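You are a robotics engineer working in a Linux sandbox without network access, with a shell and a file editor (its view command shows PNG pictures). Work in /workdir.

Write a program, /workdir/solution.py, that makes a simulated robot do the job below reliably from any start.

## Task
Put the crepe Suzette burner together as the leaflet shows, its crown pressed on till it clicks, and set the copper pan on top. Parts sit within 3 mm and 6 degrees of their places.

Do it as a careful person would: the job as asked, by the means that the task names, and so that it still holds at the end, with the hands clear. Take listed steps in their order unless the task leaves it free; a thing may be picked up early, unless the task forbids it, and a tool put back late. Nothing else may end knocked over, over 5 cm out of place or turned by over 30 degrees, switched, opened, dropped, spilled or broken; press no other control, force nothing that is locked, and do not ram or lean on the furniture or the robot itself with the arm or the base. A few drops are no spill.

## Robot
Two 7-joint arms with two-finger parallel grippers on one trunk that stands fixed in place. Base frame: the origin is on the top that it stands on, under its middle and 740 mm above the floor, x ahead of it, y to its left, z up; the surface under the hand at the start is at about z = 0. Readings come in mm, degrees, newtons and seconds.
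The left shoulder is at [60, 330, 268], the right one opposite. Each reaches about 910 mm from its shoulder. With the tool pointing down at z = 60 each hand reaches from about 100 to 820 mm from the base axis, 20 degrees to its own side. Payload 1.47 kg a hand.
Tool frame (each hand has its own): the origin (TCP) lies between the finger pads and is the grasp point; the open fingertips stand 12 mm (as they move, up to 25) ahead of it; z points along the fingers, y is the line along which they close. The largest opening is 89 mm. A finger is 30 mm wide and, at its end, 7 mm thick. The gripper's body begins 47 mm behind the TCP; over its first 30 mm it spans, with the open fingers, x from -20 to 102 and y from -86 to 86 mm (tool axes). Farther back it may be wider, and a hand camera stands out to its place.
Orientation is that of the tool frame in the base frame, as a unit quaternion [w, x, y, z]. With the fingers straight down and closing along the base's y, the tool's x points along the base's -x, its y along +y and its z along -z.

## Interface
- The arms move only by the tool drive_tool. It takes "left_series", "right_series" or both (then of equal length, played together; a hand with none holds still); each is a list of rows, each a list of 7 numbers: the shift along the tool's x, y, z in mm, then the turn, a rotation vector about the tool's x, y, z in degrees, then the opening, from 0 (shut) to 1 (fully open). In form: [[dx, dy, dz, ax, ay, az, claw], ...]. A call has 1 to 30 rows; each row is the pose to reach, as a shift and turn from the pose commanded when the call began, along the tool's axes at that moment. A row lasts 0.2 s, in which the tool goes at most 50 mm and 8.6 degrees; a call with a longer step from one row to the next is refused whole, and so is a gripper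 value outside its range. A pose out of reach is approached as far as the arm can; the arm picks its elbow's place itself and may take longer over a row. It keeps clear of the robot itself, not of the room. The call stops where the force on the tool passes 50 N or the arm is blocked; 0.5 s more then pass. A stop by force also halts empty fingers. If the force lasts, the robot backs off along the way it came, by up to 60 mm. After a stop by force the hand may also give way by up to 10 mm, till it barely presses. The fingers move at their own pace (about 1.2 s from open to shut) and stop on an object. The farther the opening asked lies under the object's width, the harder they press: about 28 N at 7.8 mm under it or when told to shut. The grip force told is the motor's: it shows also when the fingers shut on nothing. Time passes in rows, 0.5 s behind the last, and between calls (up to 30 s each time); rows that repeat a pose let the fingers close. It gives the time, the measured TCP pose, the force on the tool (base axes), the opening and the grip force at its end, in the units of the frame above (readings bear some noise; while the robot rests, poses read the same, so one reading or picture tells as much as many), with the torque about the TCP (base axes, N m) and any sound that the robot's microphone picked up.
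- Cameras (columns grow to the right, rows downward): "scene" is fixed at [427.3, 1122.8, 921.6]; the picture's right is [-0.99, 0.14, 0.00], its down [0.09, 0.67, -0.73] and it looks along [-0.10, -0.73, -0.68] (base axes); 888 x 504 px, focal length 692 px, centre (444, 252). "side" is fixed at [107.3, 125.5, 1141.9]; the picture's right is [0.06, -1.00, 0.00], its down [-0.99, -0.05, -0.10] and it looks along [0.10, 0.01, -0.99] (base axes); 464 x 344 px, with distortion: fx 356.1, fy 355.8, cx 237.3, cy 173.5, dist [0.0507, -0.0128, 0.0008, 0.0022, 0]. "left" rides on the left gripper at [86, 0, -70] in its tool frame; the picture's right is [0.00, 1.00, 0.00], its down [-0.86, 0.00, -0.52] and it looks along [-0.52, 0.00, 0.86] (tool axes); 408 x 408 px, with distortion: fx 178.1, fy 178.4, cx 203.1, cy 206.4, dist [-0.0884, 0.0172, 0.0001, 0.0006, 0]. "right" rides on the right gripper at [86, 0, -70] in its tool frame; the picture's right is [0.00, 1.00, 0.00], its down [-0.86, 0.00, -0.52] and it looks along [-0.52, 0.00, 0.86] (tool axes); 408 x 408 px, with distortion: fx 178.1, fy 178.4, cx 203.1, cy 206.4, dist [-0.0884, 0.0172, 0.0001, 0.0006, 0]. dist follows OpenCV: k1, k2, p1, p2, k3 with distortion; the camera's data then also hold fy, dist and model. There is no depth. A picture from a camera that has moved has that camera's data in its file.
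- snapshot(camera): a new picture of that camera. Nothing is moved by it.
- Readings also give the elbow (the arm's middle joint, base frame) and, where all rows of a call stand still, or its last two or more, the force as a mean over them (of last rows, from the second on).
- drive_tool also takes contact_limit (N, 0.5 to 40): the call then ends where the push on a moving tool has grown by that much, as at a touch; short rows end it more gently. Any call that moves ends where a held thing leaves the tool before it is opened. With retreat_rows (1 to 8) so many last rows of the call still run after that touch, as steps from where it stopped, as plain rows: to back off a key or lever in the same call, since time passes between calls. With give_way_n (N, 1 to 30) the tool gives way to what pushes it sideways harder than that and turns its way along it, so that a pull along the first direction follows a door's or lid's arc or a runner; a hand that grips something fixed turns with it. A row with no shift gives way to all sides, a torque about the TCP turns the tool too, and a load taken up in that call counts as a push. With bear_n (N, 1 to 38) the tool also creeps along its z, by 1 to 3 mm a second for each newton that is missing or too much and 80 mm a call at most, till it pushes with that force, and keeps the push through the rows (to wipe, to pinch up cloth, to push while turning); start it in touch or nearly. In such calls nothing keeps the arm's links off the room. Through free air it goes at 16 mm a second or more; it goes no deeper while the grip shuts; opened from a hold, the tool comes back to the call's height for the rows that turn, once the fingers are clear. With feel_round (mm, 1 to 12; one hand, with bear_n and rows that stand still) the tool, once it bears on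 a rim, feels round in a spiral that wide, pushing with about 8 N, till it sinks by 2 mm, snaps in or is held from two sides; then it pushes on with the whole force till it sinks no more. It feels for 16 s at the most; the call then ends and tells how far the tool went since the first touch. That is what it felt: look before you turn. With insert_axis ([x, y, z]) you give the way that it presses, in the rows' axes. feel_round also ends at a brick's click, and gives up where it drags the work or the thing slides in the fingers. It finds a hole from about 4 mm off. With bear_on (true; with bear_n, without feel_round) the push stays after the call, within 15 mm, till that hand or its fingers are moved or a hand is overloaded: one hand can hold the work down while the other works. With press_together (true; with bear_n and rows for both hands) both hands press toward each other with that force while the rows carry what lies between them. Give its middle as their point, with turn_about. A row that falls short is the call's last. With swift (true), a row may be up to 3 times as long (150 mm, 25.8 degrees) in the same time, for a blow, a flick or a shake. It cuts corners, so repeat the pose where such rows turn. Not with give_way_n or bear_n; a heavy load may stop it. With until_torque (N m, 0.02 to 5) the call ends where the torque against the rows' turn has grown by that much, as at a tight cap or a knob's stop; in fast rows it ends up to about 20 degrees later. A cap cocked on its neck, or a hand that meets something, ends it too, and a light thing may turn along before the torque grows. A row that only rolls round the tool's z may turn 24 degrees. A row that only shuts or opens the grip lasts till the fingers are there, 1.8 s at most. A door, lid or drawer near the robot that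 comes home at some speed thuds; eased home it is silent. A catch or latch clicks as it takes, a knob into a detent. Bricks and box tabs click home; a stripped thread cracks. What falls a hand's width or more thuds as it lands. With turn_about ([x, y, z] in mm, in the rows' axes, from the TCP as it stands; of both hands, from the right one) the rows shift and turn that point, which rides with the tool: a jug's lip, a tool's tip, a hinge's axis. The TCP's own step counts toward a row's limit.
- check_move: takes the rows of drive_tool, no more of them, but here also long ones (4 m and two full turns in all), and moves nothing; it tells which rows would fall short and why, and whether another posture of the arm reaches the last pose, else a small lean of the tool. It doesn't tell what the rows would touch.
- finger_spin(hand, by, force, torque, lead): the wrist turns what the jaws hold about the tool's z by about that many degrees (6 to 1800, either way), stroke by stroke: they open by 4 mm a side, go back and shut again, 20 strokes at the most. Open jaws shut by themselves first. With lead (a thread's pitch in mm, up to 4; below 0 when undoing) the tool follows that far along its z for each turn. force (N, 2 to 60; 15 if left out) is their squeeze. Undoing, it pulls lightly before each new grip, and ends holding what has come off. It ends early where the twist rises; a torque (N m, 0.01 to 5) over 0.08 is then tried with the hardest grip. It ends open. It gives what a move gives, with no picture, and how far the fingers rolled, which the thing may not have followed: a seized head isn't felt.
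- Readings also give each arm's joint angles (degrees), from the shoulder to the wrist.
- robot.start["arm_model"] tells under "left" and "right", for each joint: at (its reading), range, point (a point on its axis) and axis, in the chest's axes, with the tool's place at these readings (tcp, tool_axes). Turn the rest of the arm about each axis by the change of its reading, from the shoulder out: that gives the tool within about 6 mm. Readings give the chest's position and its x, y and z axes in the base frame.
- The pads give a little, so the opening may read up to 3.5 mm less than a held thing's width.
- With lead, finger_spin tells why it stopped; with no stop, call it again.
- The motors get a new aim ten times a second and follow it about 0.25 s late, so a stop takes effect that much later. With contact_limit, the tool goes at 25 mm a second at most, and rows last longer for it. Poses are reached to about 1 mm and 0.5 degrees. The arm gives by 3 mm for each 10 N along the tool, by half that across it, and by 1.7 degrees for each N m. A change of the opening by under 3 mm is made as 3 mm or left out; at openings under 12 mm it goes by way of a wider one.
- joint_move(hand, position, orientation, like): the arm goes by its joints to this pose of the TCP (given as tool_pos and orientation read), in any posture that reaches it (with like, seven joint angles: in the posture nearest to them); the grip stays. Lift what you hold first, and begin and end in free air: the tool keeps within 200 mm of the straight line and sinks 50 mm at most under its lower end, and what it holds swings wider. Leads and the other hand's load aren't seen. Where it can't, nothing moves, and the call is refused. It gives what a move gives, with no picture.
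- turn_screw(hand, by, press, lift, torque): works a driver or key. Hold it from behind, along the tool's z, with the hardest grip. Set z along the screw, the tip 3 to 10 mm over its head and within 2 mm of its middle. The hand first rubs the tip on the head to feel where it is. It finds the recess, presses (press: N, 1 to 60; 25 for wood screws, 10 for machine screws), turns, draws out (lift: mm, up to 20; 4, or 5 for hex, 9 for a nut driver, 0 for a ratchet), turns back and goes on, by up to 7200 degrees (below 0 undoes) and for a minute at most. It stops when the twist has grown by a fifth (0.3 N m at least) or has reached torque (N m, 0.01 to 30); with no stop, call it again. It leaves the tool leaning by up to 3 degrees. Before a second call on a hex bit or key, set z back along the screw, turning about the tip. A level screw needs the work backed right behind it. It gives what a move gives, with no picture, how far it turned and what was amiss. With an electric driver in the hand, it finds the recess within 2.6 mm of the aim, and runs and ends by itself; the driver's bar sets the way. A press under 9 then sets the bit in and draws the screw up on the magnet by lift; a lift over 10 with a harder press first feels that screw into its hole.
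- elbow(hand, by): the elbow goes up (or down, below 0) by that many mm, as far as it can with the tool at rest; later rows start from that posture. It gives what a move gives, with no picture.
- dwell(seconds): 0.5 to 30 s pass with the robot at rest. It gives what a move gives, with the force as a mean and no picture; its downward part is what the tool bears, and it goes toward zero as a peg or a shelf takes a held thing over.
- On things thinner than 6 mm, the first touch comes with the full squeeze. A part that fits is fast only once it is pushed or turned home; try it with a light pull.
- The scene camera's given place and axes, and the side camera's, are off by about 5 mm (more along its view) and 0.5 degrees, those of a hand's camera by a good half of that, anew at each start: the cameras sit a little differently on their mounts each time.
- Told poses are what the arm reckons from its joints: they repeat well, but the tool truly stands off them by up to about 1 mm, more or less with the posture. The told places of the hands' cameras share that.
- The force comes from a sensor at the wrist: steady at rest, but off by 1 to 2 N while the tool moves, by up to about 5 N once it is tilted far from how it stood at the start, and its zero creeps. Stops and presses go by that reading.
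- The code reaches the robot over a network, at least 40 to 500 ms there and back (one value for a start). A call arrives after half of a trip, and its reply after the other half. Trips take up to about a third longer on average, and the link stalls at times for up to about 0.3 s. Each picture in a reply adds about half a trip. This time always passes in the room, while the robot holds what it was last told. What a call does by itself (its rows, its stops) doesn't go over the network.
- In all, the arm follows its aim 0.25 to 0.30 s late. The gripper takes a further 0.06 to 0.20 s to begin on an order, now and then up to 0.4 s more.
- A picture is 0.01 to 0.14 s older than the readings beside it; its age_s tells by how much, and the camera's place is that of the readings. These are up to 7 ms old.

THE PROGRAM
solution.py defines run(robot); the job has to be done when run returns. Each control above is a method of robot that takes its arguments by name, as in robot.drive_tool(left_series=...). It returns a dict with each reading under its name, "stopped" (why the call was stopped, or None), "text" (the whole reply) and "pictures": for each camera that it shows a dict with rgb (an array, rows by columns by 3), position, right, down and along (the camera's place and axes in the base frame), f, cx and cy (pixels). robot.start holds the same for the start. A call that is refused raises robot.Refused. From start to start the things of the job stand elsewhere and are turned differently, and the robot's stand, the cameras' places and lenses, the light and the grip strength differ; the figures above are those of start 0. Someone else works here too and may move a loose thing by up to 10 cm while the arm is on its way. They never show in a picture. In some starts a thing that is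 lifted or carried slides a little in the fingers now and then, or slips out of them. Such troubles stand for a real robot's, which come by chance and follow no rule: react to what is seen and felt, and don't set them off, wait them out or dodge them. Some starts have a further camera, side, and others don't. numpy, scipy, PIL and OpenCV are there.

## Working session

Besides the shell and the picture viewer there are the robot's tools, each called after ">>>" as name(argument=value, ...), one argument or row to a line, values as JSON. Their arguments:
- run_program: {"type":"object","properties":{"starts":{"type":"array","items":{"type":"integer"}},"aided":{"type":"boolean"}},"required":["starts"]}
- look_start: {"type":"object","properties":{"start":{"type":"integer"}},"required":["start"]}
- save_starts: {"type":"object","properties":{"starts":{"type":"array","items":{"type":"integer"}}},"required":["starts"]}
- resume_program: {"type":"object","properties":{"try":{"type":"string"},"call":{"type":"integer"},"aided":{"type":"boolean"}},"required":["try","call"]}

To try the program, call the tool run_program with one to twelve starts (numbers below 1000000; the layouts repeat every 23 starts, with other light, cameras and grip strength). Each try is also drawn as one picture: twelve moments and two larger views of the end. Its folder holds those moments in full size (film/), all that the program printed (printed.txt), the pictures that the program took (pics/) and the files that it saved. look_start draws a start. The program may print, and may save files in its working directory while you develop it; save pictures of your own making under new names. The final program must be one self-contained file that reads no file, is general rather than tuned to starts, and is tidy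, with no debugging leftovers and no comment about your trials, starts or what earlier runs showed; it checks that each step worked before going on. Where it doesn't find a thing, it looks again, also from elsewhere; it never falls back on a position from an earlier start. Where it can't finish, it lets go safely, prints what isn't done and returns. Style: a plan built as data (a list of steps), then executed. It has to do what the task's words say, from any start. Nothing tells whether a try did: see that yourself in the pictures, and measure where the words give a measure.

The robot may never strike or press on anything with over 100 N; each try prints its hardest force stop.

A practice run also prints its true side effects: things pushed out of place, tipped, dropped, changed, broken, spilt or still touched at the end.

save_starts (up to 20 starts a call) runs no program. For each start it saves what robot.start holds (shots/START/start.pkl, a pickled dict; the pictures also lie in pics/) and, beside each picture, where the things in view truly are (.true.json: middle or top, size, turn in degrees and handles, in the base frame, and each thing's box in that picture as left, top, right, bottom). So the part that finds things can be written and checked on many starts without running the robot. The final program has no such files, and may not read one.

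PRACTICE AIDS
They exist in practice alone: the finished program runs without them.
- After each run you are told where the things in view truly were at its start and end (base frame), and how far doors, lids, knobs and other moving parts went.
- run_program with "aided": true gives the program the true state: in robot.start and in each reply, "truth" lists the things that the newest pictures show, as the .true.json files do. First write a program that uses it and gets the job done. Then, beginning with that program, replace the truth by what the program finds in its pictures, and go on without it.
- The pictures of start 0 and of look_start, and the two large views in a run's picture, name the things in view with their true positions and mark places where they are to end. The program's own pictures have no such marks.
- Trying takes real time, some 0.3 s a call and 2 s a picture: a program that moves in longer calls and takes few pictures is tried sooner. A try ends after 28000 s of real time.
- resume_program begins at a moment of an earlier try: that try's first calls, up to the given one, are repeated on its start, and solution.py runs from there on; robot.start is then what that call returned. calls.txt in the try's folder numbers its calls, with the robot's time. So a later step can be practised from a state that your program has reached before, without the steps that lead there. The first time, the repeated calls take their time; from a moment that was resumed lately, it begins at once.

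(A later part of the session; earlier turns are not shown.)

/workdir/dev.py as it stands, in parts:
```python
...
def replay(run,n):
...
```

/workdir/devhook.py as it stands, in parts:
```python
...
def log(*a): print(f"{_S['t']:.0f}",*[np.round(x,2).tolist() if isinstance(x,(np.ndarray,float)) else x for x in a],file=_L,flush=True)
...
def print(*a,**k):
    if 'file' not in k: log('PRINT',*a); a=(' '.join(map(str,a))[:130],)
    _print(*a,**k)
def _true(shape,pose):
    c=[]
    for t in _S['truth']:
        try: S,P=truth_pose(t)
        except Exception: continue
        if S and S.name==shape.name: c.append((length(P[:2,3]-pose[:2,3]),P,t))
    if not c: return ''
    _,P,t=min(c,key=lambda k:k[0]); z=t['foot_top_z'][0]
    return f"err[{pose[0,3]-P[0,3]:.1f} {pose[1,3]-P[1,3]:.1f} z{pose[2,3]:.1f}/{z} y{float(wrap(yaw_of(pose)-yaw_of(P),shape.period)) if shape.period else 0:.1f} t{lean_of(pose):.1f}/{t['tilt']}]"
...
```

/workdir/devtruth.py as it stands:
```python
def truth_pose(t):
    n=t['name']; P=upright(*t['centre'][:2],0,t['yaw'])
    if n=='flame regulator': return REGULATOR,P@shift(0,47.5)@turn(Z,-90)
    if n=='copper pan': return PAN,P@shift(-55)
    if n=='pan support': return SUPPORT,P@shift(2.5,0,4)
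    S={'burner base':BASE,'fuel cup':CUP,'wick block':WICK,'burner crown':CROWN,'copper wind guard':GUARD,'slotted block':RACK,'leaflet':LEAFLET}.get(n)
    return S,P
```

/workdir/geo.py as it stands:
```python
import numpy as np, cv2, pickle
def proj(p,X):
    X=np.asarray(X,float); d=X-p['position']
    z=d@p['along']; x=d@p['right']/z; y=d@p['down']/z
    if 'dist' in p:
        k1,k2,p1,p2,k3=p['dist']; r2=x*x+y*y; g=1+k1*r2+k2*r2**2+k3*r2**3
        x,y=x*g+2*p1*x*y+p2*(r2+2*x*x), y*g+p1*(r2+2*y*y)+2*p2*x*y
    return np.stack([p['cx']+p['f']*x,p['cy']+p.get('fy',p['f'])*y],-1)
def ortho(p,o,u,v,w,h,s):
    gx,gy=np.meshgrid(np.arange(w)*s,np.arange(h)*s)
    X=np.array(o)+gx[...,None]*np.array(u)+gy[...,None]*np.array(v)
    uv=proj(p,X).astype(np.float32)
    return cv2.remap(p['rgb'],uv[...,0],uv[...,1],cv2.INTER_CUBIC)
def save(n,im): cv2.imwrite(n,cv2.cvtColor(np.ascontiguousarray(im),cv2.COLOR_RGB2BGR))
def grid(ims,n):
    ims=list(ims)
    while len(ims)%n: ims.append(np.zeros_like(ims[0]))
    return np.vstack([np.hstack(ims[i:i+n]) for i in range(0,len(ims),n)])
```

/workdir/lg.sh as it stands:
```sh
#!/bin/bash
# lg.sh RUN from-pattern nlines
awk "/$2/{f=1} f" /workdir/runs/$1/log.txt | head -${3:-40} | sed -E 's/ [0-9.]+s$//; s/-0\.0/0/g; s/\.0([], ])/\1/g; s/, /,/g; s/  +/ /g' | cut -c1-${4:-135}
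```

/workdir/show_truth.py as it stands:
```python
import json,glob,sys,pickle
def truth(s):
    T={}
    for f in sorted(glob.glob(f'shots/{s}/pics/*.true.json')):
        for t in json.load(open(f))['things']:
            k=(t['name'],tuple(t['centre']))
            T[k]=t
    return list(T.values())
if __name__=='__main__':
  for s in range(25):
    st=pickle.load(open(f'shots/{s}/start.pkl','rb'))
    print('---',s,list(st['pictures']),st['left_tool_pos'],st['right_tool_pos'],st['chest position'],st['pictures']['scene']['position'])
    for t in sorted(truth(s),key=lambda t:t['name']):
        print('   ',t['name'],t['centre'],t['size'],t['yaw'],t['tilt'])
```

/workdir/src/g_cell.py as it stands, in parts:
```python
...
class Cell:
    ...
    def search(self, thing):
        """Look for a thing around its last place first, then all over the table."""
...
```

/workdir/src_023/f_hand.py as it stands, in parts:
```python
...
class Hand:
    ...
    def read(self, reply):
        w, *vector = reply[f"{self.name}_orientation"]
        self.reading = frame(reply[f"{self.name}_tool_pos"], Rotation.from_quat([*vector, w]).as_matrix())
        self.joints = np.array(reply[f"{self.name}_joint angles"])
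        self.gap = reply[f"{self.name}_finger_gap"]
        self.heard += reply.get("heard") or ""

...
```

```bash
cd /workdir && ./lg.sh 025_start17 '===== set the fuel' 70 150; echo; cat runs/025_start17/printed.txt | tail -12
```

```text
24 ===== set the fuel cup in the base's ring
24 --- choice right cost 5.14 grasp 3 tilt 30.0
46 joint r [371.3,-282.5,286.1] F [0,0,0] gap 88.8 q [-1,-33,8,137,3,76,-7] dq 0.36 
49 joint r [179.8,13.5,214.3] F [0,0,0] gap 88.8 q [51,-21,18,139,7,61,-16] dq 0.6 
49 fit guard v[13] s0.87 e500 d[0.3,0.2,-2.6,0.1,-0.1,0.1] err[1.9 -0.7 z-2.6/0 y0.2 t0.1/0]
52 joint r [167,72.5,134.7] F [0,0,0] gap 88.8 q [47,-5,23,141,25,42,92] dq 4.75 
52 fit guard v[14] s0.85 e635 d[0.6,-1.3,-2.1,0,-0.1,0.2] err[0.4 -0.7 z-2.1/0 y0.3 t0.1/0]
58 joint r [213.3,65.3,135.5] F [0,0,0] gap 88.8 q [62,-6,11,143,-19,35,-113] dq 7.91 
58 fit guard v[15] s0.89 e580 d[-0.3,-0.3,-2.3,0,-0.1,0.1] err[1.5 -0.1 z-2.3/0 y0.2 t0.1/0]
60 joint r [220.2,28.2,215] F [0,0,0] gap 88.8 q [63,-14,2,134,1,60,-75] dq 2.63 
60 fit guard v[16] s0.90 e491 d[0.1,-0.6,-2.4,0,0,0.2] err[1.2 -0.4 z-2.4/0 y0.3 t0.0/0]
64 joint r [162.4,46.1,135.5] F [0,0,0] gap 88.8 q [70,-7,5,141,1,46,54] dq 5.1 
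64 fit guard v[17] s0.86 e568 d[0.9,-0.2,-2.3,0.1,-0.1,0.1] err[1.4 -1.2 z-2.3/0 y0.2 t0.1/0]
64 mount [-0.42,1.16,-2.06,05,03,0.03] score 0.85 err[1.1 -0.7 z0.1/0 y0.2 t0.0/0]
67 joint l [562.5,329.5,436.7] F [0,0,0] gap 88.8 q [1,10,-1,70,0,100,0] dq 0.8 
68 drive r [162.4,46.2,135.6] F [0,0,0] gap 69.9 
70 joint r [248.3,-96.2,308.6] F [0,0,0] gap 69.9 q [40,-8,17,112,-6,107,22] dq 1.15 
72 joint r [200.8,268.8,146.4] F [0,0,-1] gap 69.9 q [61,43,9,72,22,79,61] dq 0.78 
72 fit cup v[18] s0.73 e213 d[-1.5,-0.9,0,0,0.1,0] err[1.4 -0.2 z0/0 y0 t0.1/0]
72 fit base v[18] s0.00 e0 d[0,0,0,0,0,0] err[2.5 -0.3 z0.0/0 y0 t0.0/0]
72 fit guard v[18] s0.72 e220 d[0.4,-0.6,0.7,0,0,0.1] err[0.5 -1 z0.7/0 y0.3 t0.0/0]
72 fit crown v[18] s0.95 e86 d[-0.5,-1.8,-0.4,0,0,0] err[1.2 0.5 z-0.4/0 y0 t0.0/0]
72 fit regulator v[18] s0.00 e0 d[0,0,0,0,0,0] err[3.2 1.5 z0.0/0 y0 t0.0/0]
76 drive r [199.3,267.8,82.9] F [0,0,0] gap 69.9 
76 fit cup v[19] s0.73 e196 d[0.1,-0.2,0.1,0,0,0] err[1.4 -0.4 z0.1/0 y0 t0.0/0]
76 fit cup v[18,19] s0.73 e407 d[0.1,0.1,0.1,0,0,0] err[1.5 -0.3 z0.1/0 y0 t0.0/0]
79 drive r [198.9,267.4,38.5] F [0,0,0] gap 69.9 
81 drive r [199.1,267.4,38.7] F [0,0,0] gap 49.9 
81 fit cup v[20] s0.64 e147 d[0,0,0,-0.3,0,0] err[1.4 -0.8 z0.1/0 y0 t0.4/0]
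81 fit cup v[20] s0.62 e147 d[-0.1,0.1,0,-0.3,-0.1,0] err[1.3 -0.8 z0.1/0 y0 t0.3/0]
81 fit cup v[20] s0.55 e161 d[-9.8,0,-2.2,-0.3,1,-0.1] err[-8.4 -0.8 z-2.1/0 y0 t1.0/0]
81 fit cup v[20] s0.52 e164 d[-9.9,-0.4,6.8,-0.6,1.1,0.4] err[-8.5 -1.2 z-2.1/0 y0 t1.2/0]
81 fit cup v[20] s0.53 e169 d[-8.7,-0.2,16.3,0.7,0.3,-1.1] err[-7.4 -1 z-1.6/0 y0 t0.7/0]
81 fit cup v[20] s0.62 e146 d[-0.5,0.1,-0.1,-0.4,0,-0.4] err[0.8 -0.7 z0.0/0 y0 t0.4/0]
81 plain 0
81 held z 0.11 off [0,-0.3,0.2,-0.3,-0.1,0.2]
83 drive r [199.5,267.8,66.5] F [0,0,-1] gap 49.9 
83 fit cup v[21] s0.49 e171 d[0,0.2,0,0,0,0] err[0.6 0.1 z27.9/28 y0 t0.3/0]
83 fit cup v[21] s0.61 e171 d[-1.3,0,0.1,0,0.9,0] err[-0.7 0 z28.0/28 y0 t0.9/0]
83 fit cup v[21] s0.63 e170 d[-2.5,0.1,-0.2,0,1,0.2] err[-1.9 0 z27.7/28 y0 t1.0/0]
83 fit cup v[21] s0.66 e161 d[-2.7,-0.3,8.6,-0.2,0.7,0.3] err[-2.1 -0.3 z27.5/28 y0 t0.9/0]
83 fit cup v[21] s0.59 e162 d[-9.5,-0.3,16.6,0.2,2.1,-1.3] err[-8.9 -0.3 z26.4/28 y0 t2.0/0]
83 fit cup v[21] s0.68 e161 d[-2.7,0,-0.2,-0.1,1.1,0.9] err[-2.1 -0.1 z27.7/28 y0 t1.1/0]
83 plain 1
83 held z 27.96 off [-0.7,-0.3,0.5,-0.3,-1,0.2]
86 joint r [302.6,207.8,87.9] F [0,0,0] gap 48.8 q [54,46,4,75,21,78,47] dq 1.27 
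86 joint r [303.6,207,86.9] F [0,0,0] gap 10.8 q [54,46,4,75,21,78,47] dq 10.93 STOP stopped (right hand): the held thing left the tool; the comm 
86 PRINT set the fuel cup in the base's ring: the fuel cup is not where it was
88 drive r [303,207.5,145.9] F [0,0,0] gap 0 
89 joint r [263.7,176.4,240.2] F [0,0,0] gap 0 q [62,27,5,78,4,89,26] dq 0.62 
93 joint r [346.2,190.9,239.7] F [0,0,0] gap 0 q [57,24,5,83,-2,73,-98] dq 4.9 
93 cand cup l0.75 [293,211.22] err[-4 2.2 z0.0/-5 y0 t0.0/24]
93 fit cup v[22,23] s0.47 e325 d[0.5,1.2,-0.2,0,0,0] err[-3.5 3.4 z-0.2/-5 y0 t0.0/24]
93 --- choice right cost 0.37 grasp 0 tilt 0.0
96 drive r [346.2,190.9,239.8] F [0,0,0] gap 69.7 
98 joint r [293.1,212.1,144.6] F [0,0,0] gap 69.9 q [66,27,1,94,-1,58,-53] dq 1.2 
98 fit cup v[24] s0.47 e175 d[-6.7,-0.2,0.1,0.1,0,0] err[0 -2.3 z0.1/-5 y0 t0.1/24]
98 fit base v[24] s0.76 e453 d[-1.6,-0.7,0.3,0,0,-0.1] err[0.8 -0.6 z0.3/0 y-0.1 t0.0/0]
98 fit guard v[24] s0.70 e302 d[0.4,-0.7,0,0.1,-0.1,-0.1] err[0.4 -0.9 z0.0/0 y0.1 t0.1/0]
98 fit regulator v[24] s0.72 e360 d[-2,-2.6,0,0,0,0.5] err[1.6 -1.3 z0.0/0 y0.5 t0.1/0]
102 drive r [296.5,206.5,79.1] F [0,0,0] gap 69.7 
102 fit cup v[25] s0.31 e203 d[-0.9,-1.6,0.6,0,0,0] err[1.8 -2.3 z0.6/-5 y0 t0.0/24]
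102 PRINT set the fuel cup in the base's ring: the fuel cup is not where it was
104 drive r [296.2,206.7,144.4] F [0,0,0] gap 69.7 
105 joint r [304.9,159.1,240.3] F [0,0,0] gap 69.7 q [64,14,0,97,0,69,-37] dq 0.12 
109 joint r [252.2,222.8,240.3] F [0,0,0] gap 69.9 q [62,23,4,86,14,73,82] dq 1.11 
109 cand cup l0.62 [292.97,212.7] err[-4 3.7 z0.0/-5 y0 t0.0/24]
109 fit cup v[26,27] s0.40 e315 d[-0.2,0.4,0,0,0,0] err[-4.3 3.3 z0.0/-5 y0 t0.0/24]
109 --- choice right cost 0.37 grasp 0 tilt 0.0
111 drive r [252.1,222.9,239.8] F [0,0,0] gap 69.7 

set the fuel cup in the base's ring: the fuel cup is not where it was
set the fuel cup in the base's ring: the fuel cup is not where it was
set the fuel cup in the base's ring: the fuel cup is not where it was
set the fuel cup in the base's ring: the fuel cup is not where it was
set the fuel cup in the base's ring: the fuel cup is not where it was
set the fuel cup in the base's ring: the fuel cup is not where it was
set the fuel cup in the base's ring: the fuel cup is not where it was
Not done: set the fuel cup in the base's ring; put the wick block in the cup; set the crown over the stem; press the crown on till
```

```bash
cd /workdir && ./lg.sh 025_start4 '===== lay the reg' 130 150 | grep -v '^[0-9]* *plain'
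```

```text
224 ===== lay the regulator on the crown
224 --- choice left cost 6.96 grasp 43 tilt 15.0
226 drive l [238.8,-323,160.6] F [0,0,0] gap 25.7 
228 drive l [238.8,-323,160.6] F [0,0,0] gap 39.7 
231 joint l [227,-101.5,141.3] F [0,0,0] gap 39.7 q [60,3,3,130,21,45,90] dq 1.35 
231 fit regulator v[47] s0.73 e353 d[0.1,0,0,0,0,0.2] err[-0.1 0.4 z0.0/0 y0.1 t0.0/0]
231 fit base v[47] s0.78 e549 d[-0.2,0.6,0.2,0,0,-0.8] err[0.3 1.1 z0.2/0 y-0.1 t0.0/0]
231 fit guard v[47] s0.67 e103 d[0,0.1,0,0,0,0.9] err[0.4 0.3 z0/0 y1.4 t0.0/0]
231 fit block v[47] s0.00 e0 d[0,0,0,0,0,0] err[0 0.8 z0.0/0 y0.2 t0.0/0]
235 drive l [227.8,-102.4,77.4] F [0,0,0] gap 39.7 
235 fit regulator v[48] s0.80 e373 d[-0.4,0.3,0.3,0,0,-0.2] err[0.3 0 z0.3/0 y-0.1 t0.0/0]
235 fit regulator v[47,48] s0.75 e728 d[0.1,-0.2,0.4,0,0,0.1] err[0.3 0.2 z0.4/0 y0 t0.0/0]
239 drive l [227.3,-103.3,33.3] F [0,0,0] gap 39.7 
240 drive l [227.1,-103.2,33.1] F [0,0,0] gap 22.9 
240 fit regulator v[49] s0.62 e145 d[-0.3,0.3,0,-0.4,-0.4,0.7] err[0.2 0.1 z0.2/0 y0.5 t0.6/0]
240 fit regulator v[49] s0.77 e144 d[-0.3,0.4,0.5,0,-0.4,0.5] err[0.2 0.1 z0.7/0 y0.3 t0.5/0]
240 fit regulator v[49] s0.77 e142 d[-0.3,0.4,0.6,0.3,-0.4,0.4] err[0.2 0 z0.7/0 y0.2 t0.6/0]
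240 fit regulator v[49] s0.75 e142 d[-0.2,0.5,9.5,0.4,-0.5,0.3] err[0.1 0 z0.6/0 y0.2 t0.7/0]
240 fit regulator v[49] s0.77 e136 d[-0.3,0.5,18.5,0.3,-0.1,0.7] err[0.2 0 z0.7/0 y0.5 t0.4/0]
240 fit regulator v[49] s0.80 e141 d[-0.6,0.1,0.7,-0.4,-0.3,0.5] err[0.5 0.3 z0.9/0 y0.4 t0.6/0]
240 held z 0.67 off [0.5,0.5,-0.2,-0.1,-0.8,-0.2]
243 drive l [227.4,-103.3,61.5] F [0,0,0] gap 22.9 
243 fit regulator v[50] s0.72 e158 d[0,0,0,-0.1,-0.1,0] err[0.5 0.1 z28.9/28 y0.4 t0.5/0]
243 fit regulator v[50] s0.71 e155 d[0.1,0.1,-0.2,-0.1,0.1,0.1] err[0.4 0 z28.7/28 y0.5 t0.4/0]
243 fit regulator v[50] s0.71 e157 d[-0.1,-0.1,0.1,-0.1,0,0.1] err[0.6 0.3 z29.0/28 y0.4 t0.5/0]
243 fit regulator v[50] s0.71 e158 d[-0.1,-0.1,9.1,-0.2,0.1,0.2] err[0.6 0.3 z29.0/28 y0.5 t0.4/0]
243 fit regulator v[50] s0.69 e154 d[0.2,0.3,17.8,0.2,0.2,0.2] err[0.4 -0.1 z28.7/28 y0.5 t0.3/0]
243 fit regulator v[50] s0.71 e155 d[-0.2,-0.1,0.1,-0.1,0.4,0.5] err[0.7 0.2 z29.0/28 y0.8 t0.1/0]
243 held z 28.92 off [0.5,0.5,-0.2,0,-0.8,-0.2]
246 joint l [245.4,-137.9,50.1] F [0,0,0] gap 22.9 q [59,22,6,121,20,38,76] dq 2.47 
248 joint l [313.9,-233.8,80.2] F [0,0,0] gap 22.9 q [64,37,-3,91,20,52,83] dq 0.44 
250 joint l [256.8,-301.8,155.1] F [0,0,0] gap 22.9 q [64,41,6,71,11,67,90] dq 0.52 
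251 joint l [238.1,-323.2,148.2] F [0,0,0] gap 22.9 q [69,42,3,72,12,62,105] dq 1.23 
251 fit regulator v[51] s0.19 e151 d[-0.2,0.2,0,-0.1,-0.1,-0.2] err[-1.4 -0.6 z115.7/114 y7.2 t0.3/0]
251 fit regulator v[51] s0.64 e158 d[-0.3,-0.3,-0.9,0.3,0,-0.2] err[-1.2 -0.2 z114.8/114 y7.2 t0.1/0]
251 fit regulator v[51] s0.73 e159 d[-1.5,-1.6,0.5,-0.4,0.4,0.1] err[0 1.1 z116.2/114 y7.5 t0.7/0]
251 fit regulator v[51] s0.74 e154 d[-1.4,-1.5,9.4,-0.1,0.6,0.2] err[0 0.9 z116.1/114 y7.6 t0.6/0]
251 fit regulator v[51] s0.73 e148 d[-1.4,-1.5,18.3,-0.4,0.3,0.1] err[0 0.9 z116.1/114 y7.5 t0.7/0]
251 fit regulator v[51] s0.65 e180 d[-1.3,-1.3,0.2,-0.1,0.6,-1.9] err[-0.1 0.8 z116.0/114 y5.5 t0.6/0]
251 held z 114.82 off [1.3,0.5,0.6,-0.1,-1,0]
251 fit base v[51] s0.73 e756 d[-0.4,0,0.5,0,0,-0.1] err[-0.2 1.4 z0.5/0 y0.6 t0.0/0]
254 drive l [238.2,-323.6,125] F [0,0,0] gap 22.9 
254 fit regulator v[52] s0.62 e161 d[0,0,0,0,0,0] err[-0.7 -0.9 z91.5/91 y7.7 t0.1/1]
254 fit regulator v[52] s0.70 e161 d[-0.5,-0.6,0.5,0,-0.1,0] err[-0.2 -0.4 z92.0/91 y7.7 t0.2/1]
254 fit regulator v[52] s0.76 e159 d[-1.3,-1.4,1.6,-0.3,0.2,-0.2] err[0.7 0.4 z93.1/91 y7.5 t0.3/1]
254 fit regulator v[52] s0.75 e157 d[-1.3,-1.3,10.5,-0.1,0.4,-0.3] err[0.7 0.3 z93.0/91 y7.4 t0.3/1]
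254 fit regulator v[52] s0.75 e154 d[-1.3,-1.4,19.6,-0.4,0.2,0.3] err[0.7 0.4 z93.0/91 y8 t0.4/1]
254 fit regulator v[52] s0.64 e223 d[-0.9,-0.8,0.9,0.4,0.6,-6.8] err[0.2 -0.3 z92.4/91 y0.9 t0.8/1]
254 held z 92.01 off [1.9,0.5,-0.1,0,-1,0]
254 fit base v[52] s0.73 e687 d[0.2,0.2,0.6,0,0,0.1] err[-0.1 1.1 z0.6/0 y0.7 t0.0/0]
258 drive l [237.1,-325,102.3] F [0,0,1] gap 22.3 STOP stopped in row 11 (left hand): the force on the tool changed 
258 fit regulator v[53] s0.26 e117 d[0.1,-0.1,0,0,-0.1,0.2] err[-1.2 0.2 z69.3/62 y10.9 t0.3/13]
258 fit regulator v[53] s0.38 e120 d[0.5,0.5,-1.7,0.6,-0.4,0.3] err[-1.6 -0.4 z67.6/62 y11 t0.9/13]
258 fit regulator v[53] s0.40 e105 d[2,1.7,-3.6,0.8,-1.2,-0.1] err[-3.2 -1.4 z65.6/62 y10.6 t1.7/13]
258 fit regulator v[53] s0.41 e33 d[4.3,4.4,-2.4,4.6,-4.8,0.1] err[-5.9 -3.9 z57.9/62 y10.6 t6.9/13]
258 fit regulator v[53] s0.45 e30 d[4.5,4.6,6.7,5.2,-5.3,-0.3] err[-6 -4 z58.0/62 y10.1 t7.6/13]
258 fit regulator v[53] s0.40 e135 d[1.1,2.4,-2.4,5.7,-1.1,-3.1] err[-2.4 -2.3 z66.8/62 y7.5 t5.9/13]
258 held z 67.6 off [2,0.4,1.6,-0.3,-1.7,-0.3]
260 drive l [237.2,-325.1,102.2] F [0,0,0] gap 34.4 
262 drive l [237.3,-324.5,147.7] F [0,0,1] gap 34.4 
264 drive l [237,-324.1,187.6] F [0,0,0] gap 34.4 
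264 fit base v[54,55] s0.53 e2196 d[-0.2,-0.2,0.5,0,0,-0.3] err[-0.3 1.3 z0.5/0 y0.4 t0.0/0]
264 fit regulator v[54,55] s0.77 e834 d[1.1,0.7,5.4,7.4,-9.7,-10.5] err[-2 -0.1 z70.9/62 y-0.7 t12.2/13]
264 fit regulator v[54,55] s0.78 e756 d[1.3,0.8,5.1,7.9,-9.9,-10.6] err[-2.2 -0.3 z70.6/62 y-0.9 t12.6/13]
264 fit regulator v[54,55] s0.30 e733 d[0.9,1.1,0.3,0,0,-4.3] err[-1.9 -0.6 z65.8/62 y6.1 t0.1/13]
264 PRINT lay the regulator on the crown: the flame regulator does not sit right
264 --- choice right cost 8.86 grasp 36 tilt 15.0
270 joint l [337.6,-12,264] F [0,0,1] gap 34.4 q [41,-2,4,112,12,76,112] dq 3.73 
273 joint l [405.1,335.6,322.2] F [0,0,0] gap 34.4 q [-7,-23,2,124,6,83,56] dq 0.2 
275 joint l [201.8,533.6,342.4] F [0,0,0] gap 34.4 q [-54,-45,-1,135,-1,90,1] dq 1.5 
277 joint r [193.8,-322.9,214.8] F [0,0,0] gap 88.7 q [3,-60,-1,160,0,94,3] dq 0.36 
277 fit base v[56] s0.86 e1204 d[2.8,-1,-6.5,0.4,-0.1,-0.6] err[-1.5 -1.4 z-6.5/0 y-0.1 t0.4/0]
282 joint r [257,-305.2,135.1] F [0,0,0] gap 88.7 q [6,-39,8,164,-2,68,153] dq 2.33 
282 fit base v[57] s0.80 e1192 d[0.4,-3.9,-6.3,0.1,-0.2,-0.5] err[-4.2 1.3 z-6.3/0 y-0.1 t0.2/0]
290 joint r [250.2,-346.1,134.6] F [0,0,0] gap 88.7 q [-11,-45,-6,169,7,67,-138] dq 0.47 
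290 fit base v[58] s0.81 e1142 d[-3,0.7,-6.3,-0.1,0,-0.8] err[0.8 4.2 z-6.3/0 y-0.3 t0.1/0]
294 joint r [215.3,-360.6,215.2] F [0,0,0] gap 88.7 q [-1,-64,6,163,-7,88,-58] dq 0.44 
294 fit base v[59] s0.80 e1249 d[2.6,1.8,-6.7,0.1,0.1,-0.8] err[1.2 -1.5 z-6.7/0 y-0.3 t0.1/0]
298 joint r [223.6,-299.3,134.8] F [0,0,0] gap 88.7 q [-10,-58,5,174,17,74,46] dq 0.26 
298 fit base v[60] s0.79 e1158 d[0.9,-3.3,-6.1,0.2,0,-0.6] err[-3.7 0.7 z-6.1/0 y-0.1 t0.2/0]
298 mount [-3.25,3.69,-6.26,-0.16,0.11,0.16] score 0.78 err[-0.4 0.8 z0.8/0 y-0.3 t0.1/0]
302 drive r [223.6,-299.3,134.6] F [0,0,0] gap 40.3 
303 joint r [244,-321.8,212.1] F [0,0,0] gap 40.3 q [2,-34,1,149,0,91,20] dq 0.38 
303 fit base v[61] s0.81 e1135 d[0,-0.4,0.3,0,0,-0.2] err[-0.8 0.9 z0.3/0 y-0.5 t0.0/0]
303 fit guard v[61] s0.81 e13 d[-0.8,0.3,-0.2,0,0.1,-5.2] err[0.4 1.1 z-0.2/0 y-4.6 t0.1/0]
308 drive r [243.9,-322.4,146.7] F [0,0,0] gap 40.3 
308 fit regulator v[62] s0.85 e367 d[-0.2,-0.3,0.1,0,0,-0.1] err[-2.4 -1.5 z70.4/62 y-1.9 t12.6/13]
308 fit regulator v[61,62] s0.85 e730 d[0.2,0.1,-0.2,0,0,0.1] err[-2.7 -1.6 z70.2/62 y-1.9 t12.6/13]
311 drive r [243.7,-322.4,101.5] F [0,0,0] gap 40.3 
313 drive r [243.7,-322.5,101.5] F [0,0,0] gap 22.9 
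313 fit regulator v[63] s0.71 e198 d[0,-0.3,0,-0.2,0,-0.4] err[-2.5 -0.5 z70.0/62 y-1.4 t12.5/12]
313 fit regulator v[63] s0.71 e195 d[0,-0.2,0.4,-0.2,-0.3,-0.4] err[-2.4 -0.5 z70.4/62 y-1.4 t12.6/12]
313 fit regulator v[63] s0.70 e181 d[-0.5,-0.2,0.8,-0.2,-0.2,-0.3] err[-1.9 -0.6 z70.7/62 y-1.3 t12.6/12]
313 fit regulator v[63] s0.67 e171 d[1.3,-0.2,9.4,-0.2,-0.4,-0.4] err[-2.3 -0.6 z70.5/62 y-1.4 t12.7/12]
313 fit regulator v[63] s0.36 e115 d[12.8,0.3,8.5,0.1,-5.9,-0.3] err[-13.8 1.1 z62.6/62 y-2.2 t17.4/12]
313 fit regulator v[63] s0.71 e195 d[-0.4,-0.3,0.7,-0.4,-0.3,-0.5] err[-2 -0.5 z70.7/62 y-1.5 t12.6/12]
313 held z 70.04 off [0.2,-0.1,0.2,0.4,0,0.3]
316 drive r [243.3,-322.1,129.3] F [0,0,0] gap 22.9 
316 fit regulator v[64] s0.74 e210 d[0,0,0,-0.1,0,0] err[-2.9 -0.3 z97.6/89 y-1.4 t12.4/12]
316 fit regulator v[64] s0.76 e207 d[0,0,0.3,0,-0.3,0] err[-2.8 -0.2 z97.9/89 y-1.5 t12.6/12]
316 fit regulator v[64] s0.75 e205 d[-0.3,0,0.6,-0.2,-0.1,0] err[-2.5 -0.3 z98.1/89 y-1.5 t12.4/12]
316 fit regulator v[64] s0.75 e205 d[1.2,0,9.4,0,-0.1,0] err[-2.5 -0.3 z98.1/89 y-1.4 t12.5/12]
316 fit regulator v[64] s0.75 e201 d[2.7,0,18.3,0.1,-0.2,-0.1] err[-2.6 -0.3 z98.1/89 y-1.5 t12.7/12]
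316 fit regulator v[64] s0.75 e189 d[-0.2,0,0.5,-0.2,-0.2,-0.1] err[-2.6 -0.3 z98.1/89 y-1.5 t12.5/12]
316 held z 97.6 off [0.2,0,0.2,0.5,0,0.3]
319 joint r [238.6,-324,147.8] F [1,0,-1] gap 22.9 q [2,-44,-2,165,0,74,7] dq 0.26 
319 fit regulator v[65] s0.39 e190 d[0,0,0,0.1,0,0.2] err[-1.1 1 z115.2/114 y7.4 t0.2/1]
319 fit regulator v[65] s0.59 e192 d[0.1,0.1,-0.3,0.2,-1.3,0.1] err[-1.2 1 z115.0/114 y7.3 t1.2/1]
319 fit regulator v[65] s0.59 e185 d[-0.8,0.1,0.5,0.3,-1.1,0] err[-0.3 0.9 z115.8/114 y7.2 t1.1/1]
319 fit regulator v[65] s0.60 e178 d[-0.7,0,9.4,0.4,-1.2,-0.1] err[-0.4 0.9 z115.7/114 y7.1 t1.2/1]
319 fit regulator v[65] s0.40 e185 d[4.3,0.1,12.5,0.3,-0.1,0.1] err[-5.4 1.4 z109.8/114 y7.3 t0.4/1]
319 fit regulator v[65] s0.63 e168 d[-0.5,0.2,0.3,0.7,-1.4,-0.2] err[-0.6 0.8 z115.6/114 y7 t1.5/1]
319 held z 115 off [0.9,0,0.3,0.3,-1.2,0.3]
319 fit base v[65] s0.76 e706 d[-0.2,0.3,0.7,0,0,1] err[-0.5 1.1 z0.7/0 y0.4 t0.0/0]
322 drive r [238.6,-324.8,125.1] F [1,0,0] gap 22.9 
322 fit regulator v[66] s0.35 e183 d[0,0.1,0,0.1,0,0.1] err[-1.4 0.8 z92.2/90 y9.7 t0.2/3]
322 fit regulator v[66] s0.54 e185 d[0.1,0.1,-0.2,0.1,-1.8,0] err[-1.6 0.8 z92.0/90 y9.6 t1.9/3]
322 fit regulator v[66] s0.59 e183 d[-0.3,0.1,0.8,0.1,-3.2,0.1] err[-1.1 0.8 z93.0/90 y9.7 t3.4/3]
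322 fit regulator v[66] s0.59 e178 d[-0.1,0.1,9.6,0.2,-3.5,0.2] err[-1.4 0.8 z92.8/90 y9.8 t3.6/3]
322 fit regulator v[66] s0.37 e169 d[5,0.3,12.2,0.3,-2.2,0.3] err[-6.4 1 z86.4/90 y9.9 t2.4/3]
322 fit regulator v[66] s0.68 e165 d[-0.1,0,0.6,0,-3.3,-2] err[-1.3 0.9 z92.8/90 y7.6 t3.5/3]
```

```bash
cd /workdir && ./lg.sh 025_start4 '^322 fit regulator v\[66\] s0.68' 1 >/dev/null; awk '$1>=322' runs/025_start4/log.txt | sed -E 's/ [0-9.]+s$//; s/-0\.0/0/g; s/\.0([], ])/\1/g; s/, /,/g; s/  +/ /g' | grep -v 'plain' | cut -c1-130 | head -75; grep -h -A1 '===== lay the reg' runs/0{18,19,20,22,23,25}*/log.txt | grep choice | awk '{print $4,$6,$8,$10}' | sort -k3n | tr '\n' ';'
```

```text
322 drive r [238.6,-324.8,125.1] F [1,0,0] gap 22.9 
322 fit regulator v[66] s0.35 e183 d[0,0.1,0,0.1,0,0.1] err[-1.4 0.8 z92.2/90 y9.7 t0.2/3]
322 fit regulator v[66] s0.54 e185 d[0.1,0.1,-0.2,0.1,-1.8,0] err[-1.6 0.8 z92.0/90 y9.6 t1.9/3]
322 fit regulator v[66] s0.59 e183 d[-0.3,0.1,0.8,0.1,-3.2,0.1] err[-1.1 0.8 z93.0/90 y9.7 t3.4/3]
322 fit regulator v[66] s0.59 e178 d[-0.1,0.1,9.6,0.2,-3.5,0.2] err[-1.4 0.8 z92.8/90 y9.8 t3.6/3]
322 fit regulator v[66] s0.37 e169 d[5,0.3,12.2,0.3,-2.2,0.3] err[-6.4 1 z86.4/90 y9.9 t2.4/3]
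322 fit regulator v[66] s0.68 e165 d[-0.1,0,0.6,0,-3.3,-2] err[-1.3 0.9 z92.8/90 y7.6 t3.5/3]
322 held z 92.99 off [2.8,0,-0.9,0.2,-4.5,0.2]
322 fit base v[66] s0.77 e655 d[0.4,0,0.9,0,0,-0.3] err[-0.6 0.7 z0.9/0 y0.2 t0.0/0]
324 drive r [235.8,-324.3,123.9] F [0,0,-1] gap 22.9 
324 fit regulator v[67] s0.59 e190 d[0,-0.1,0,-0.1,0,-0.2] err[-0.2 0.6 z92.1/91 y9 t0.2/0]
324 fit regulator v[67] s0.59 e190 d[0,-0.1,0,-0.1,-0.1,-0.1] err[-0.2 0.6 z92.1/91 y9.1 t0.2/0]
324 fit regulator v[67] s0.59 e186 d[-0.2,-0.1,0.2,-0.1,0.1,-0.1] err[0 0.6 z92.3/91 y9.1 t0.3/0]
324 fit regulator v[67] s0.59 e185 d[-0.1,0,9.1,0,0,-0.3] err[-0.1 0.5 z92.2/91 y8.9 t0.2/0]
324 fit regulator v[67] s0.57 e188 d[-0.2,-0.1,17.9,0,0.8,-0.1] err[0 0.6 z92.0/91 y9 t0.9/0]
324 fit regulator v[67] s0.63 e189 d[0.2,0.3,-0.2,1.3,-0.2,-6.4] err[-0.5 0.2 z91.9/91 y2.8 t1.2/0]
324 held z 92.11 off [2.8,0,-0.9,0.3,-4.4,0.4]
324 fit base v[67] s0.81 e674 d[-0.4,0.4,0.8,0,0,0] err[-0.1 1.1 z0.8/0 y0.1 t0.0/0]
329 drive r [236.6,-324.5,96.7] F [0,0,0] gap 21.1 STOP stopped in row 12 (right hand): the force on the tool change 
329 fit regulator v[68] s0.49 e149 d[0,0,0,-0.2,0,-0.1] err[0.2 1.4 z65.1/64 y21.9 t0.4/0]
329 fit regulator v[68] s0.58 e149 d[0.2,0,0.7,-0.2,-1,-0.2] err[0 1.4 z65.7/64 y21.8 t1.0/0]
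329 fit regulator v[68] s0.50 e138 d[-0.3,-0.1,2.9,-0.3,-5.1,-0.3] err[0.5 1.4 z68.0/64 y21.7 t5.0/0]
329 fit regulator v[68] s0.26 e52 d[13,-0.1,3.8,0.1,-27.4,-1] err[-12.7 2.8 z59.8/64 y21 t27.3/0]
329 fit regulator v[68] s0.24 e48 d[12.5,-0.2,10.1,0.1,-13.8,0.1] err[-12.2 2.8 z57.1/64 y22.1 t13.8/0]
329 fit regulator v[68] s0.43 e128 d[0.2,-2.8,1.6,-9.3,-3.1,-7.1] err[0.3 4.2 z66.7/64 y15.2 t10.0/0]
329 held z 65.09 off [2.8,0,-0.9,0.5,-4.4,0.4]
331 drive r [236.8,-324.5,96.8] F [0,0,0] gap 35.6 
333 drive r [236.8,-324.6,141.6] F [0,0,0] gap 35.6 
335 drive r [236.5,-324.5,181.7] F [0,0,0] gap 35.6 
335 fit base v[69,70] s0.61 e2089 d[0.2,-0.3,0.7,0,-0.1,0] err[-0.5 0.9 z0.7/0 y0.1 t0.1/0]
335 fit regulator v[69,70] s0.23 e570 d[-4.6,-1.9,4.2,2.3,-2.4,-3.6] err[10.4 -0.6 z69.9/0 y15.5 t3.4/40]
335 fit regulator v[69,70] s0.22 e617 d[-11.8,-1.3,15.6,-0.5,4.1,7.9] err[17.5 -1.8 z81.3/0 y27 t4.1/40]
335 fit regulator v[69,70] s0.20 e537 d[-1.3,-0.1,0,0,0,-1.6] err[7 -2 z65.8/0 y17.5 t0.1/40]
335 PRINT lay the regulator on the crown: the flame regulator is not where it was
338 joint r [188.5,-323.1,239.9] F [0,0,0] gap 35.6 q [3,-61,-1,157,0,99,3] dq 0.59 
342 joint r [260.3,-365.3,240.3] F [0,0,0] gap 35.6 q [-3,-59,-5,158,-4,81,-125] dq 1.37 
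342 cand base l0.82 [236.55,-323.08] err[-0.5 0.9 z0.0/0 y1.5 t0.0/0]
342 fit base v[71,72] s0.78 e1410 d[-0.1,0,0.2,0,0,-1.2] err[-0.4 1 z0.2/0 y0.3 t0.0/0]
346 joint r [258,-341.2,139.8] F [0,0,0] gap 35.6 q [-4,-40,-7,164,3,68,-150] dq 0.09 
351 joint r [208.5,-323,140] F [0,0,0] gap 35.6 q [-1,-52,3,170,3,77,-1] dq 0.17 
355 joint r [239,-322.7,175.4] F [1,0,0] gap 35.6 q [7,-81,10,177,-1,76,117] dq 1.42 
357 joint r [250.7,-298.7,140.2] F [0,0,0] gap 35.6 q [10,-44,11,167,-3,68,138] dq 0.69 
357 fit base v[73,74,75] s0.76 e2308 d[0.1,-0.2,0.6,0,-0.1,-0.1] err[-0.6 0.9 z0.6/0 y0.2 t0.1/0]
357 fit regulator v[73,74,75] s0.16 e1155 d[0,-4.8,1.1,1.9,-4,-8] err[5.9 2.9 z66.7/0 y11.1 t4.4/40]
357 fit regulator v[73,74,75] s0.19 e1095 d[12.8,-4.7,11.9,4.3,-3,-8.2] err[-6.8 4.1 z77.5/0 y10.8 t5.3/40]
357 fit regulator v[73,74,75] s0.14 e1194 d[0.2,0.2,-0.3,0,0,-1.5] err[5.2 -2.1 z65.2/0 y17.6 t0.0/40]
362 joint r [192.8,-307.5,240.4] F [0,0,0] gap 35.6 q [4,-61,-2,157,4,98,23] dq 0.43 
366 joint r [245.4,-371,240] F [0,0,0] gap 35.6 q [1,-63,-9,159,-8,84,-102] dq 1.44 
366 cand regulator l0.53 [311.48,-474] err[79.4 -151.9 z0.0/0 y-164 t0.0/40]
366 fit regulator v[76,77] s0.10 e193 d[0.3,-1.5,0,0,0,3.7] err[79.5 -153.5 z0.0/0 y-160.3 t0.0/40]
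366 fit regulator v[76,77] s0.09 e198 d[3.1,0.4,0,0,0,-0.4] err[114.5 -134.7 z0/0 y-177.9 t0.0/40]
366 fit regulator v[76,77] s0.07 e203 d[0.3,0.5,-0.1,0,0,3.4] err[61.8 -161.4 z-0.1/0 y-156.1 t0.0/40]
366 fit regulator v[76,77] s0.07 e202 d[3.2,-1.4,0,0,0,1.4] err[129.2 -119 z0.0/0 y170.4 t0.0/40]
366 fit regulator v[76,77] s0.09 e204 d[-0.6,-2.1,0.1,0,0,1.9] err[90.2 -137.8 z0.1/0 y-171.1 t0.0/40]
366 fit regulator v[76,77] s0.01 e454 d[0.2,2.4,0,0,0,-0.7] err[-26.2 -168.6 z0.0/0 y100.8 t0.0/40]
366 fit regulator v[76,77] s0.26 e86 d[1.2,-2.3,0.2,0,0,-7.7] err[4.5 0.5 z0.2/0 y11.5 t0.0/40]
374 joint r [283.5,-285.3,299.9] F [0,0,0] gap 35.6 q [0,-65,1,154,11,79,139] dq 0.24 
374 cand regulator l0.52 [341.48,-458] err[109.4 -135.9 z0.0/0 y-177.5 t0.0/40]
374 fit regulator v[76,77,78] s0.08 e485 d[1.8,-0.1,-0.1,0,0,1.1] err[111.1 -136.7 z-0.1/0 y-176.4 t0.0/40]
374 fit regulator v[76,77,78] s0.08 e496 d[0.7,0.1,0,0,0,0.5] err[92.1 -148 z0.0/0 y-168 t0.0/40]
374 fit regulator v[76,77,78] s0.08 e455 d[2.5,-2.5,0.1,0,0,0.9] err[126.2 -125.4 z0.1/0 y174.4 t0.0/40]
374 fit regulator v[76,77,78] s0.06 e535 d[0.1,-2,0,0,0,2.7] err[71.4 -159.9 z0/0 y-156.8 t0.0/40]
374 fit regulator v[76,77,78] s0.05 e514 d[1.5,-4,0.3,0,0,1.7] err[87.3 -132.2 z0.3/0 y-175.8 t0.0/40]
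374 fit regulator v[76,77,78] s0.06 e467 d[2.1,-0.7,0.1,0,0,11.3] err[140.4 -107.9 z0.1/0 y171.3 t0.0/40]
374 fit regulator v[76,77,78] s0.26 e160 d[1.6,-1.6,-0.1,0,0,-9.7] err[4 -0.2 z-0.1/0 y9.5 t0.0/40]
380 joint r [202.6,-533.3,342.8] F [0,0,0] gap 35.6 q [-54,-45,-1,135,0,90,1] dq 1.5 
383 joint l [506,254.7,341.7] F [0,0,0] gap 34.4 q [1,-9,7,109,2,76,-26] dq 0.27 
386 joint l [262.7,-281.6,239.4] F [0,0,0] gap 34.4 q [55,28,16,82,4,61,-52] dq 1.48 
389 joint l [393.6,-285.2,557.1] F [0,0,-1] gap 34.4 q [52,26,18,48,-14,64,-95] dq 3.63 
392 joint l [261.3,-365.5,239.6] F [0,0,0] gap 34.4 q [67,44,14,58,-15,66,-159] dq 1.24 
392 cand regulator l0.54 [219.48,-220] err[-12.6 102.1 z0.0/0 y-78.5 t0.0/40]
392 fit regulator v[79,80] s0.10 e169 d[1.1,6.6,-0.1,0,0,2.1] err[-18.8 104.7 z-0.1/0 y-76.4 t0.0/40]
392 fit regulator v[79,80] s0.10 e467 d[1.5,-1.5,0.1,0,0,2.9] err[86.5 -145.7 z0.1/0 y-165.6 t0.0/40]
392 fit regulator v[79,80] s0.10 e452 d[1.2,-2.9,0,0,0,2.5] err[123 -125.1 z0.0/0 y176 t0.0/40]
392 fit regulator v[79,80] s0.14 e190 d[1,-1.4,0.1,0,0,2] err[-34.8 110.3 z0.1/0 y-90 t0.0/40]
left 1.1 0 0.0;left 1.18 0 0.0;left 1.52 0 0.0;left 1.64 0 0.0;left 1.68 0 0.0;left 1.72 0 0.0;left 2.25 0 0.0;left 3.99 0 0.0;left 4.7 0 0.0;left 6.96 0 0.0;left 7.16 0 0.0;right 0.35 0 0.0;right 0.87 0 0.0;right 1.36 0 0.0;right 1.49 0 0.0;left 2.78 1 15.0;right 2.65 1 15.0;left 5.69 2 15.0;left 5.69 2 15.0;left 4.84 3 30.0;left 8.91 3 30.0;left 5.2 21 0.0;right 5.92 31 15.0;left 4.39 35 0.0;left 4.39 35 0.0;left 10.87 43 15.0;left 6.96 43 15.0;right 5.92 43 15.0;right 5.19 49 0.0;
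```

```bash
cd /workdir && cat > /tmp/a.py <<'E'
exec(open('dev.py').read())
ims=[]
for n in (22,23,24,25):
    c,v=replay('025_start17',n); ims.append(cv2.resize(v.rgb,None,fx=1.5,fy=1.5,interpolation=cv2.INTER_CUBIC))
    print([ (t['name'],t['centre'],t.get('size'),t['tilt'],t['yaw'],t['foot_top_z']) for t in v.p['truth'] if 'cup' in t['name'] or 'wick' in t['name'] or 'crown' in t['name']])
from PIL import Image
Image.fromarray(np.vstack([np.hstack(ims[:2]),np.hstack(ims[2:])])).save('v/a.png')
E
python /tmp/a.py
```

```text
[('fuel cup', [297.0, 209.0, 26.0], [50.0, 50.0, 36.0], 24, 90.0, [-5.0, 57.0]), ('wick block', [143.0, 559.0, 27.0], [42.0, 42.0, 54.0], 0, 11.0, [0.0, 54.0]), ('burner crown', [224.0, 457.0, 7.0], [58.0, 58.0, 14.0], 0, 32.0, [0.0, 14.0])]
[('fuel cup', [297.0, 209.0, 26.0], [50.0, 50.0, 36.0], 24, 90.0, [-5.0, 57.0]), ('wick block', [143.0, 559.0, 27.0], [42.0, 42.0, 54.0], 0, 11.0, [0.0, 54.0]), ('burner crown', [224.0, 457.0, 7.0], [58.0, 58.0, 14.0], 0, 32.0, [0.0, 14.0])]
[('fuel cup', [297.0, 209.0, 26.0], [50.0, 50.0, 36.0], 24, 90.0, [-5.0, 57.0]), ('wick block', [143.0, 559.0, 27.0], [42.0, 42.0, 54.0], 0, 11.0, [0.0, 54.0]), ('burner crown', [224.0, 457.0, 7.0], [58.0, 58.0, 14.0], 0, 32.0, [0.0, 14.0])]
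[('fuel cup', [297.0, 209.0, 26.0], [50.0, 50.0, 36.0], 24, 90.0, [-5.0, 57.0]), ('wick block', [143.0, 559.0, 27.0], [42.0, 42.0, 54.0], 0, 11.0, [0.0, 54.0]), ('burner crown', [224.0, 457.0, 7.0], [58.0, 58.0, 14.0], 0, 32.0, [0.0, 14.0])]
```

View /workdir/v/a.png

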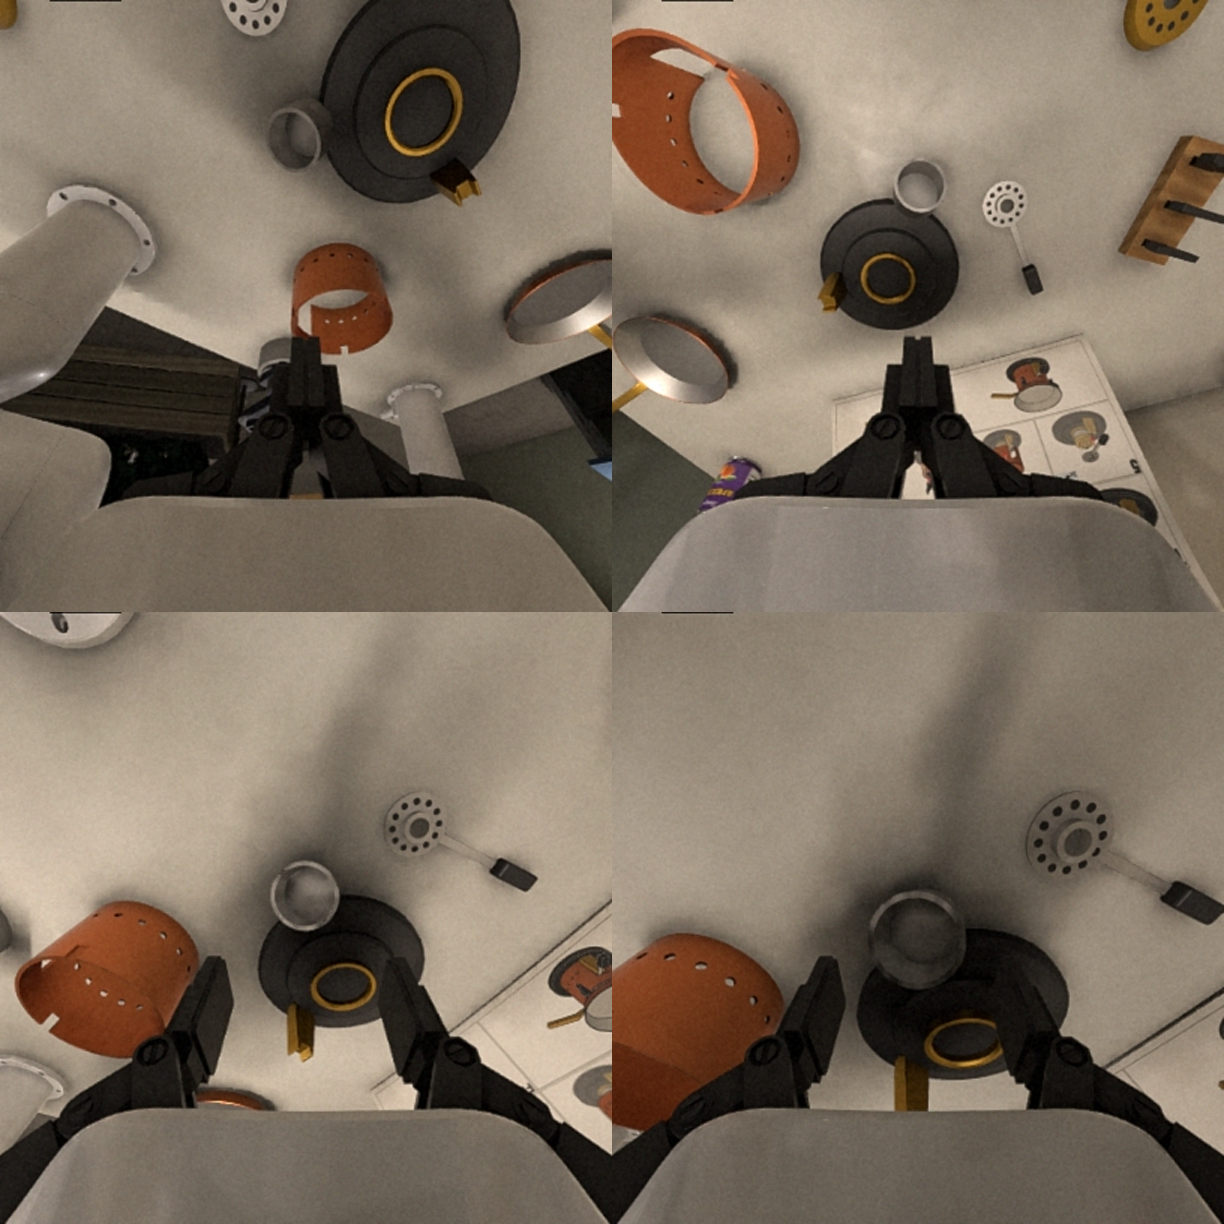

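```bash
cd /workdir && cat > slips.py <<'E'
import sys,re,glob
for d in sorted(sum([glob.glob(f'runs/{p}*') for p in sys.argv[1:]],[])):
    try: L=open(d+'/log.txt').read().split('\n')
    except: continue
    for i,l in enumerate(L):
        if ' ===== ' in l: step=l.split('===== ')[1]
        if '--- choice' in l: ch=i
        if 'left the tool' in l or ('thud' in l and 'left the tool' not in L[i-1]):
            held=[k for k in L[ch:i] if ' held z' in k]
            P=lambda s:[float(x) for x in re.search(r'\[(.*?)\]',s)[1].split(',')]
            g=[k for k in L[ch:i] if ' drive ' in k or ' joint ' in k]
            t0=held[0].split()[0] if held else '?'
            p0=[k for k in g if k.split()[0]==t0]
            nxt=[re.search(r'z\S+/(\S+) y\S+ t\S+/(\S+)\]',k) for k in L[i:i+25] if ' cand ' in k or ' fit ' in k]
            nxt=[m for m in nxt if m]
            print(d[5:],step[:22],'grip t',t0,P(p0[-1]) if p0 else '','slip t',l.split()[0],P(l),'-> foot,tilt',nxt[0].groups() if nxt else '')
E
python slips.py 018 019 02
```

```text
018_start3 set the wind guard ove grip t 282 [344.2, 110.6, 83.8] slip t 288 [424.1, 28.0, 280.6] -> foot,tilt ('-17.0', '90')
019_start5 put the wick block in  grip t 193 [312.9, 256.9, 62.6] slip t 196 [312.5, 257.0, 166.8] -> foot,tilt ('0.0', '0')
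019_start7 set pan support 1 in i grip t 376 [305.7, 525.9, 51.0] slip t 383 [399.3, 377.1, 172.5] -> foot,tilt 
020_start1 set the crown over the grip t 441 [155.1, 210.2, 28.5] slip t 443 [153.9, 210.1, 56.1] -> foot,tilt ('0.0', '0')
020_start5 set the pan on top grip t 590 [161.0, -699.5, 29.1] slip t 598 [288.4, -508.6, 45.9] -> foot,tilt ('0.0', '0')
020_start7 set the crown over the grip t 180 [520.7, 586.9, 21.9] slip t 183 [520.9, 586.7, 50.5] -> foot,tilt ('0.0', '0')
022_start6 set pan support 1 in i grip t 415 [48.6, 140.9, 52.7] slip t 423 [197.0, 25.1, 65.4] -> foot,tilt ('0.0', '90')
023_start13 set the fuel cup in th grip t 72 [-22.9, -179.1, 38.3] slip t 80 [-23.2, -179.6, 112.6] -> foot,tilt ('0.0', '0')
023_start13 set pan support 2 in i grip t 565 [91.9, 162.1, 57.5] slip t 574 [211.3, 9.1, 66.0] -> foot,tilt ('0.0', '90')
023_start13 set the pan on top grip t 743 [586.4, -409.3, 28.4] slip t 750 [590.1, -348.7, 45.9] -> foot,tilt ('0.0', '0')
023_start18 set pan support 1 in i grip t 494 [303.1, -223.2, 116.2] slip t 506 [209.9, -47.5, 68.0] -> foot,tilt ('0.0', '90')
025_start17 set the fuel cup in th grip t 81 [199.1, 267.4, 38.7] slip t 86 [303.6, 207.0, 86.9] -> foot,tilt ('-5.0', '24')
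025_start19 set the crown over the grip t 168 [114.0, 510.6, 28.3] slip t 176 [243.6, 358.1, 46.6] -> foot,tilt ('0.0', '0')
025_start19 set the crown over the grip t 168 [114.0, 510.6, 28.3] slip t 176 [243.6, 358.2, 46.6] -> foot,tilt ('0.0', '0')
```

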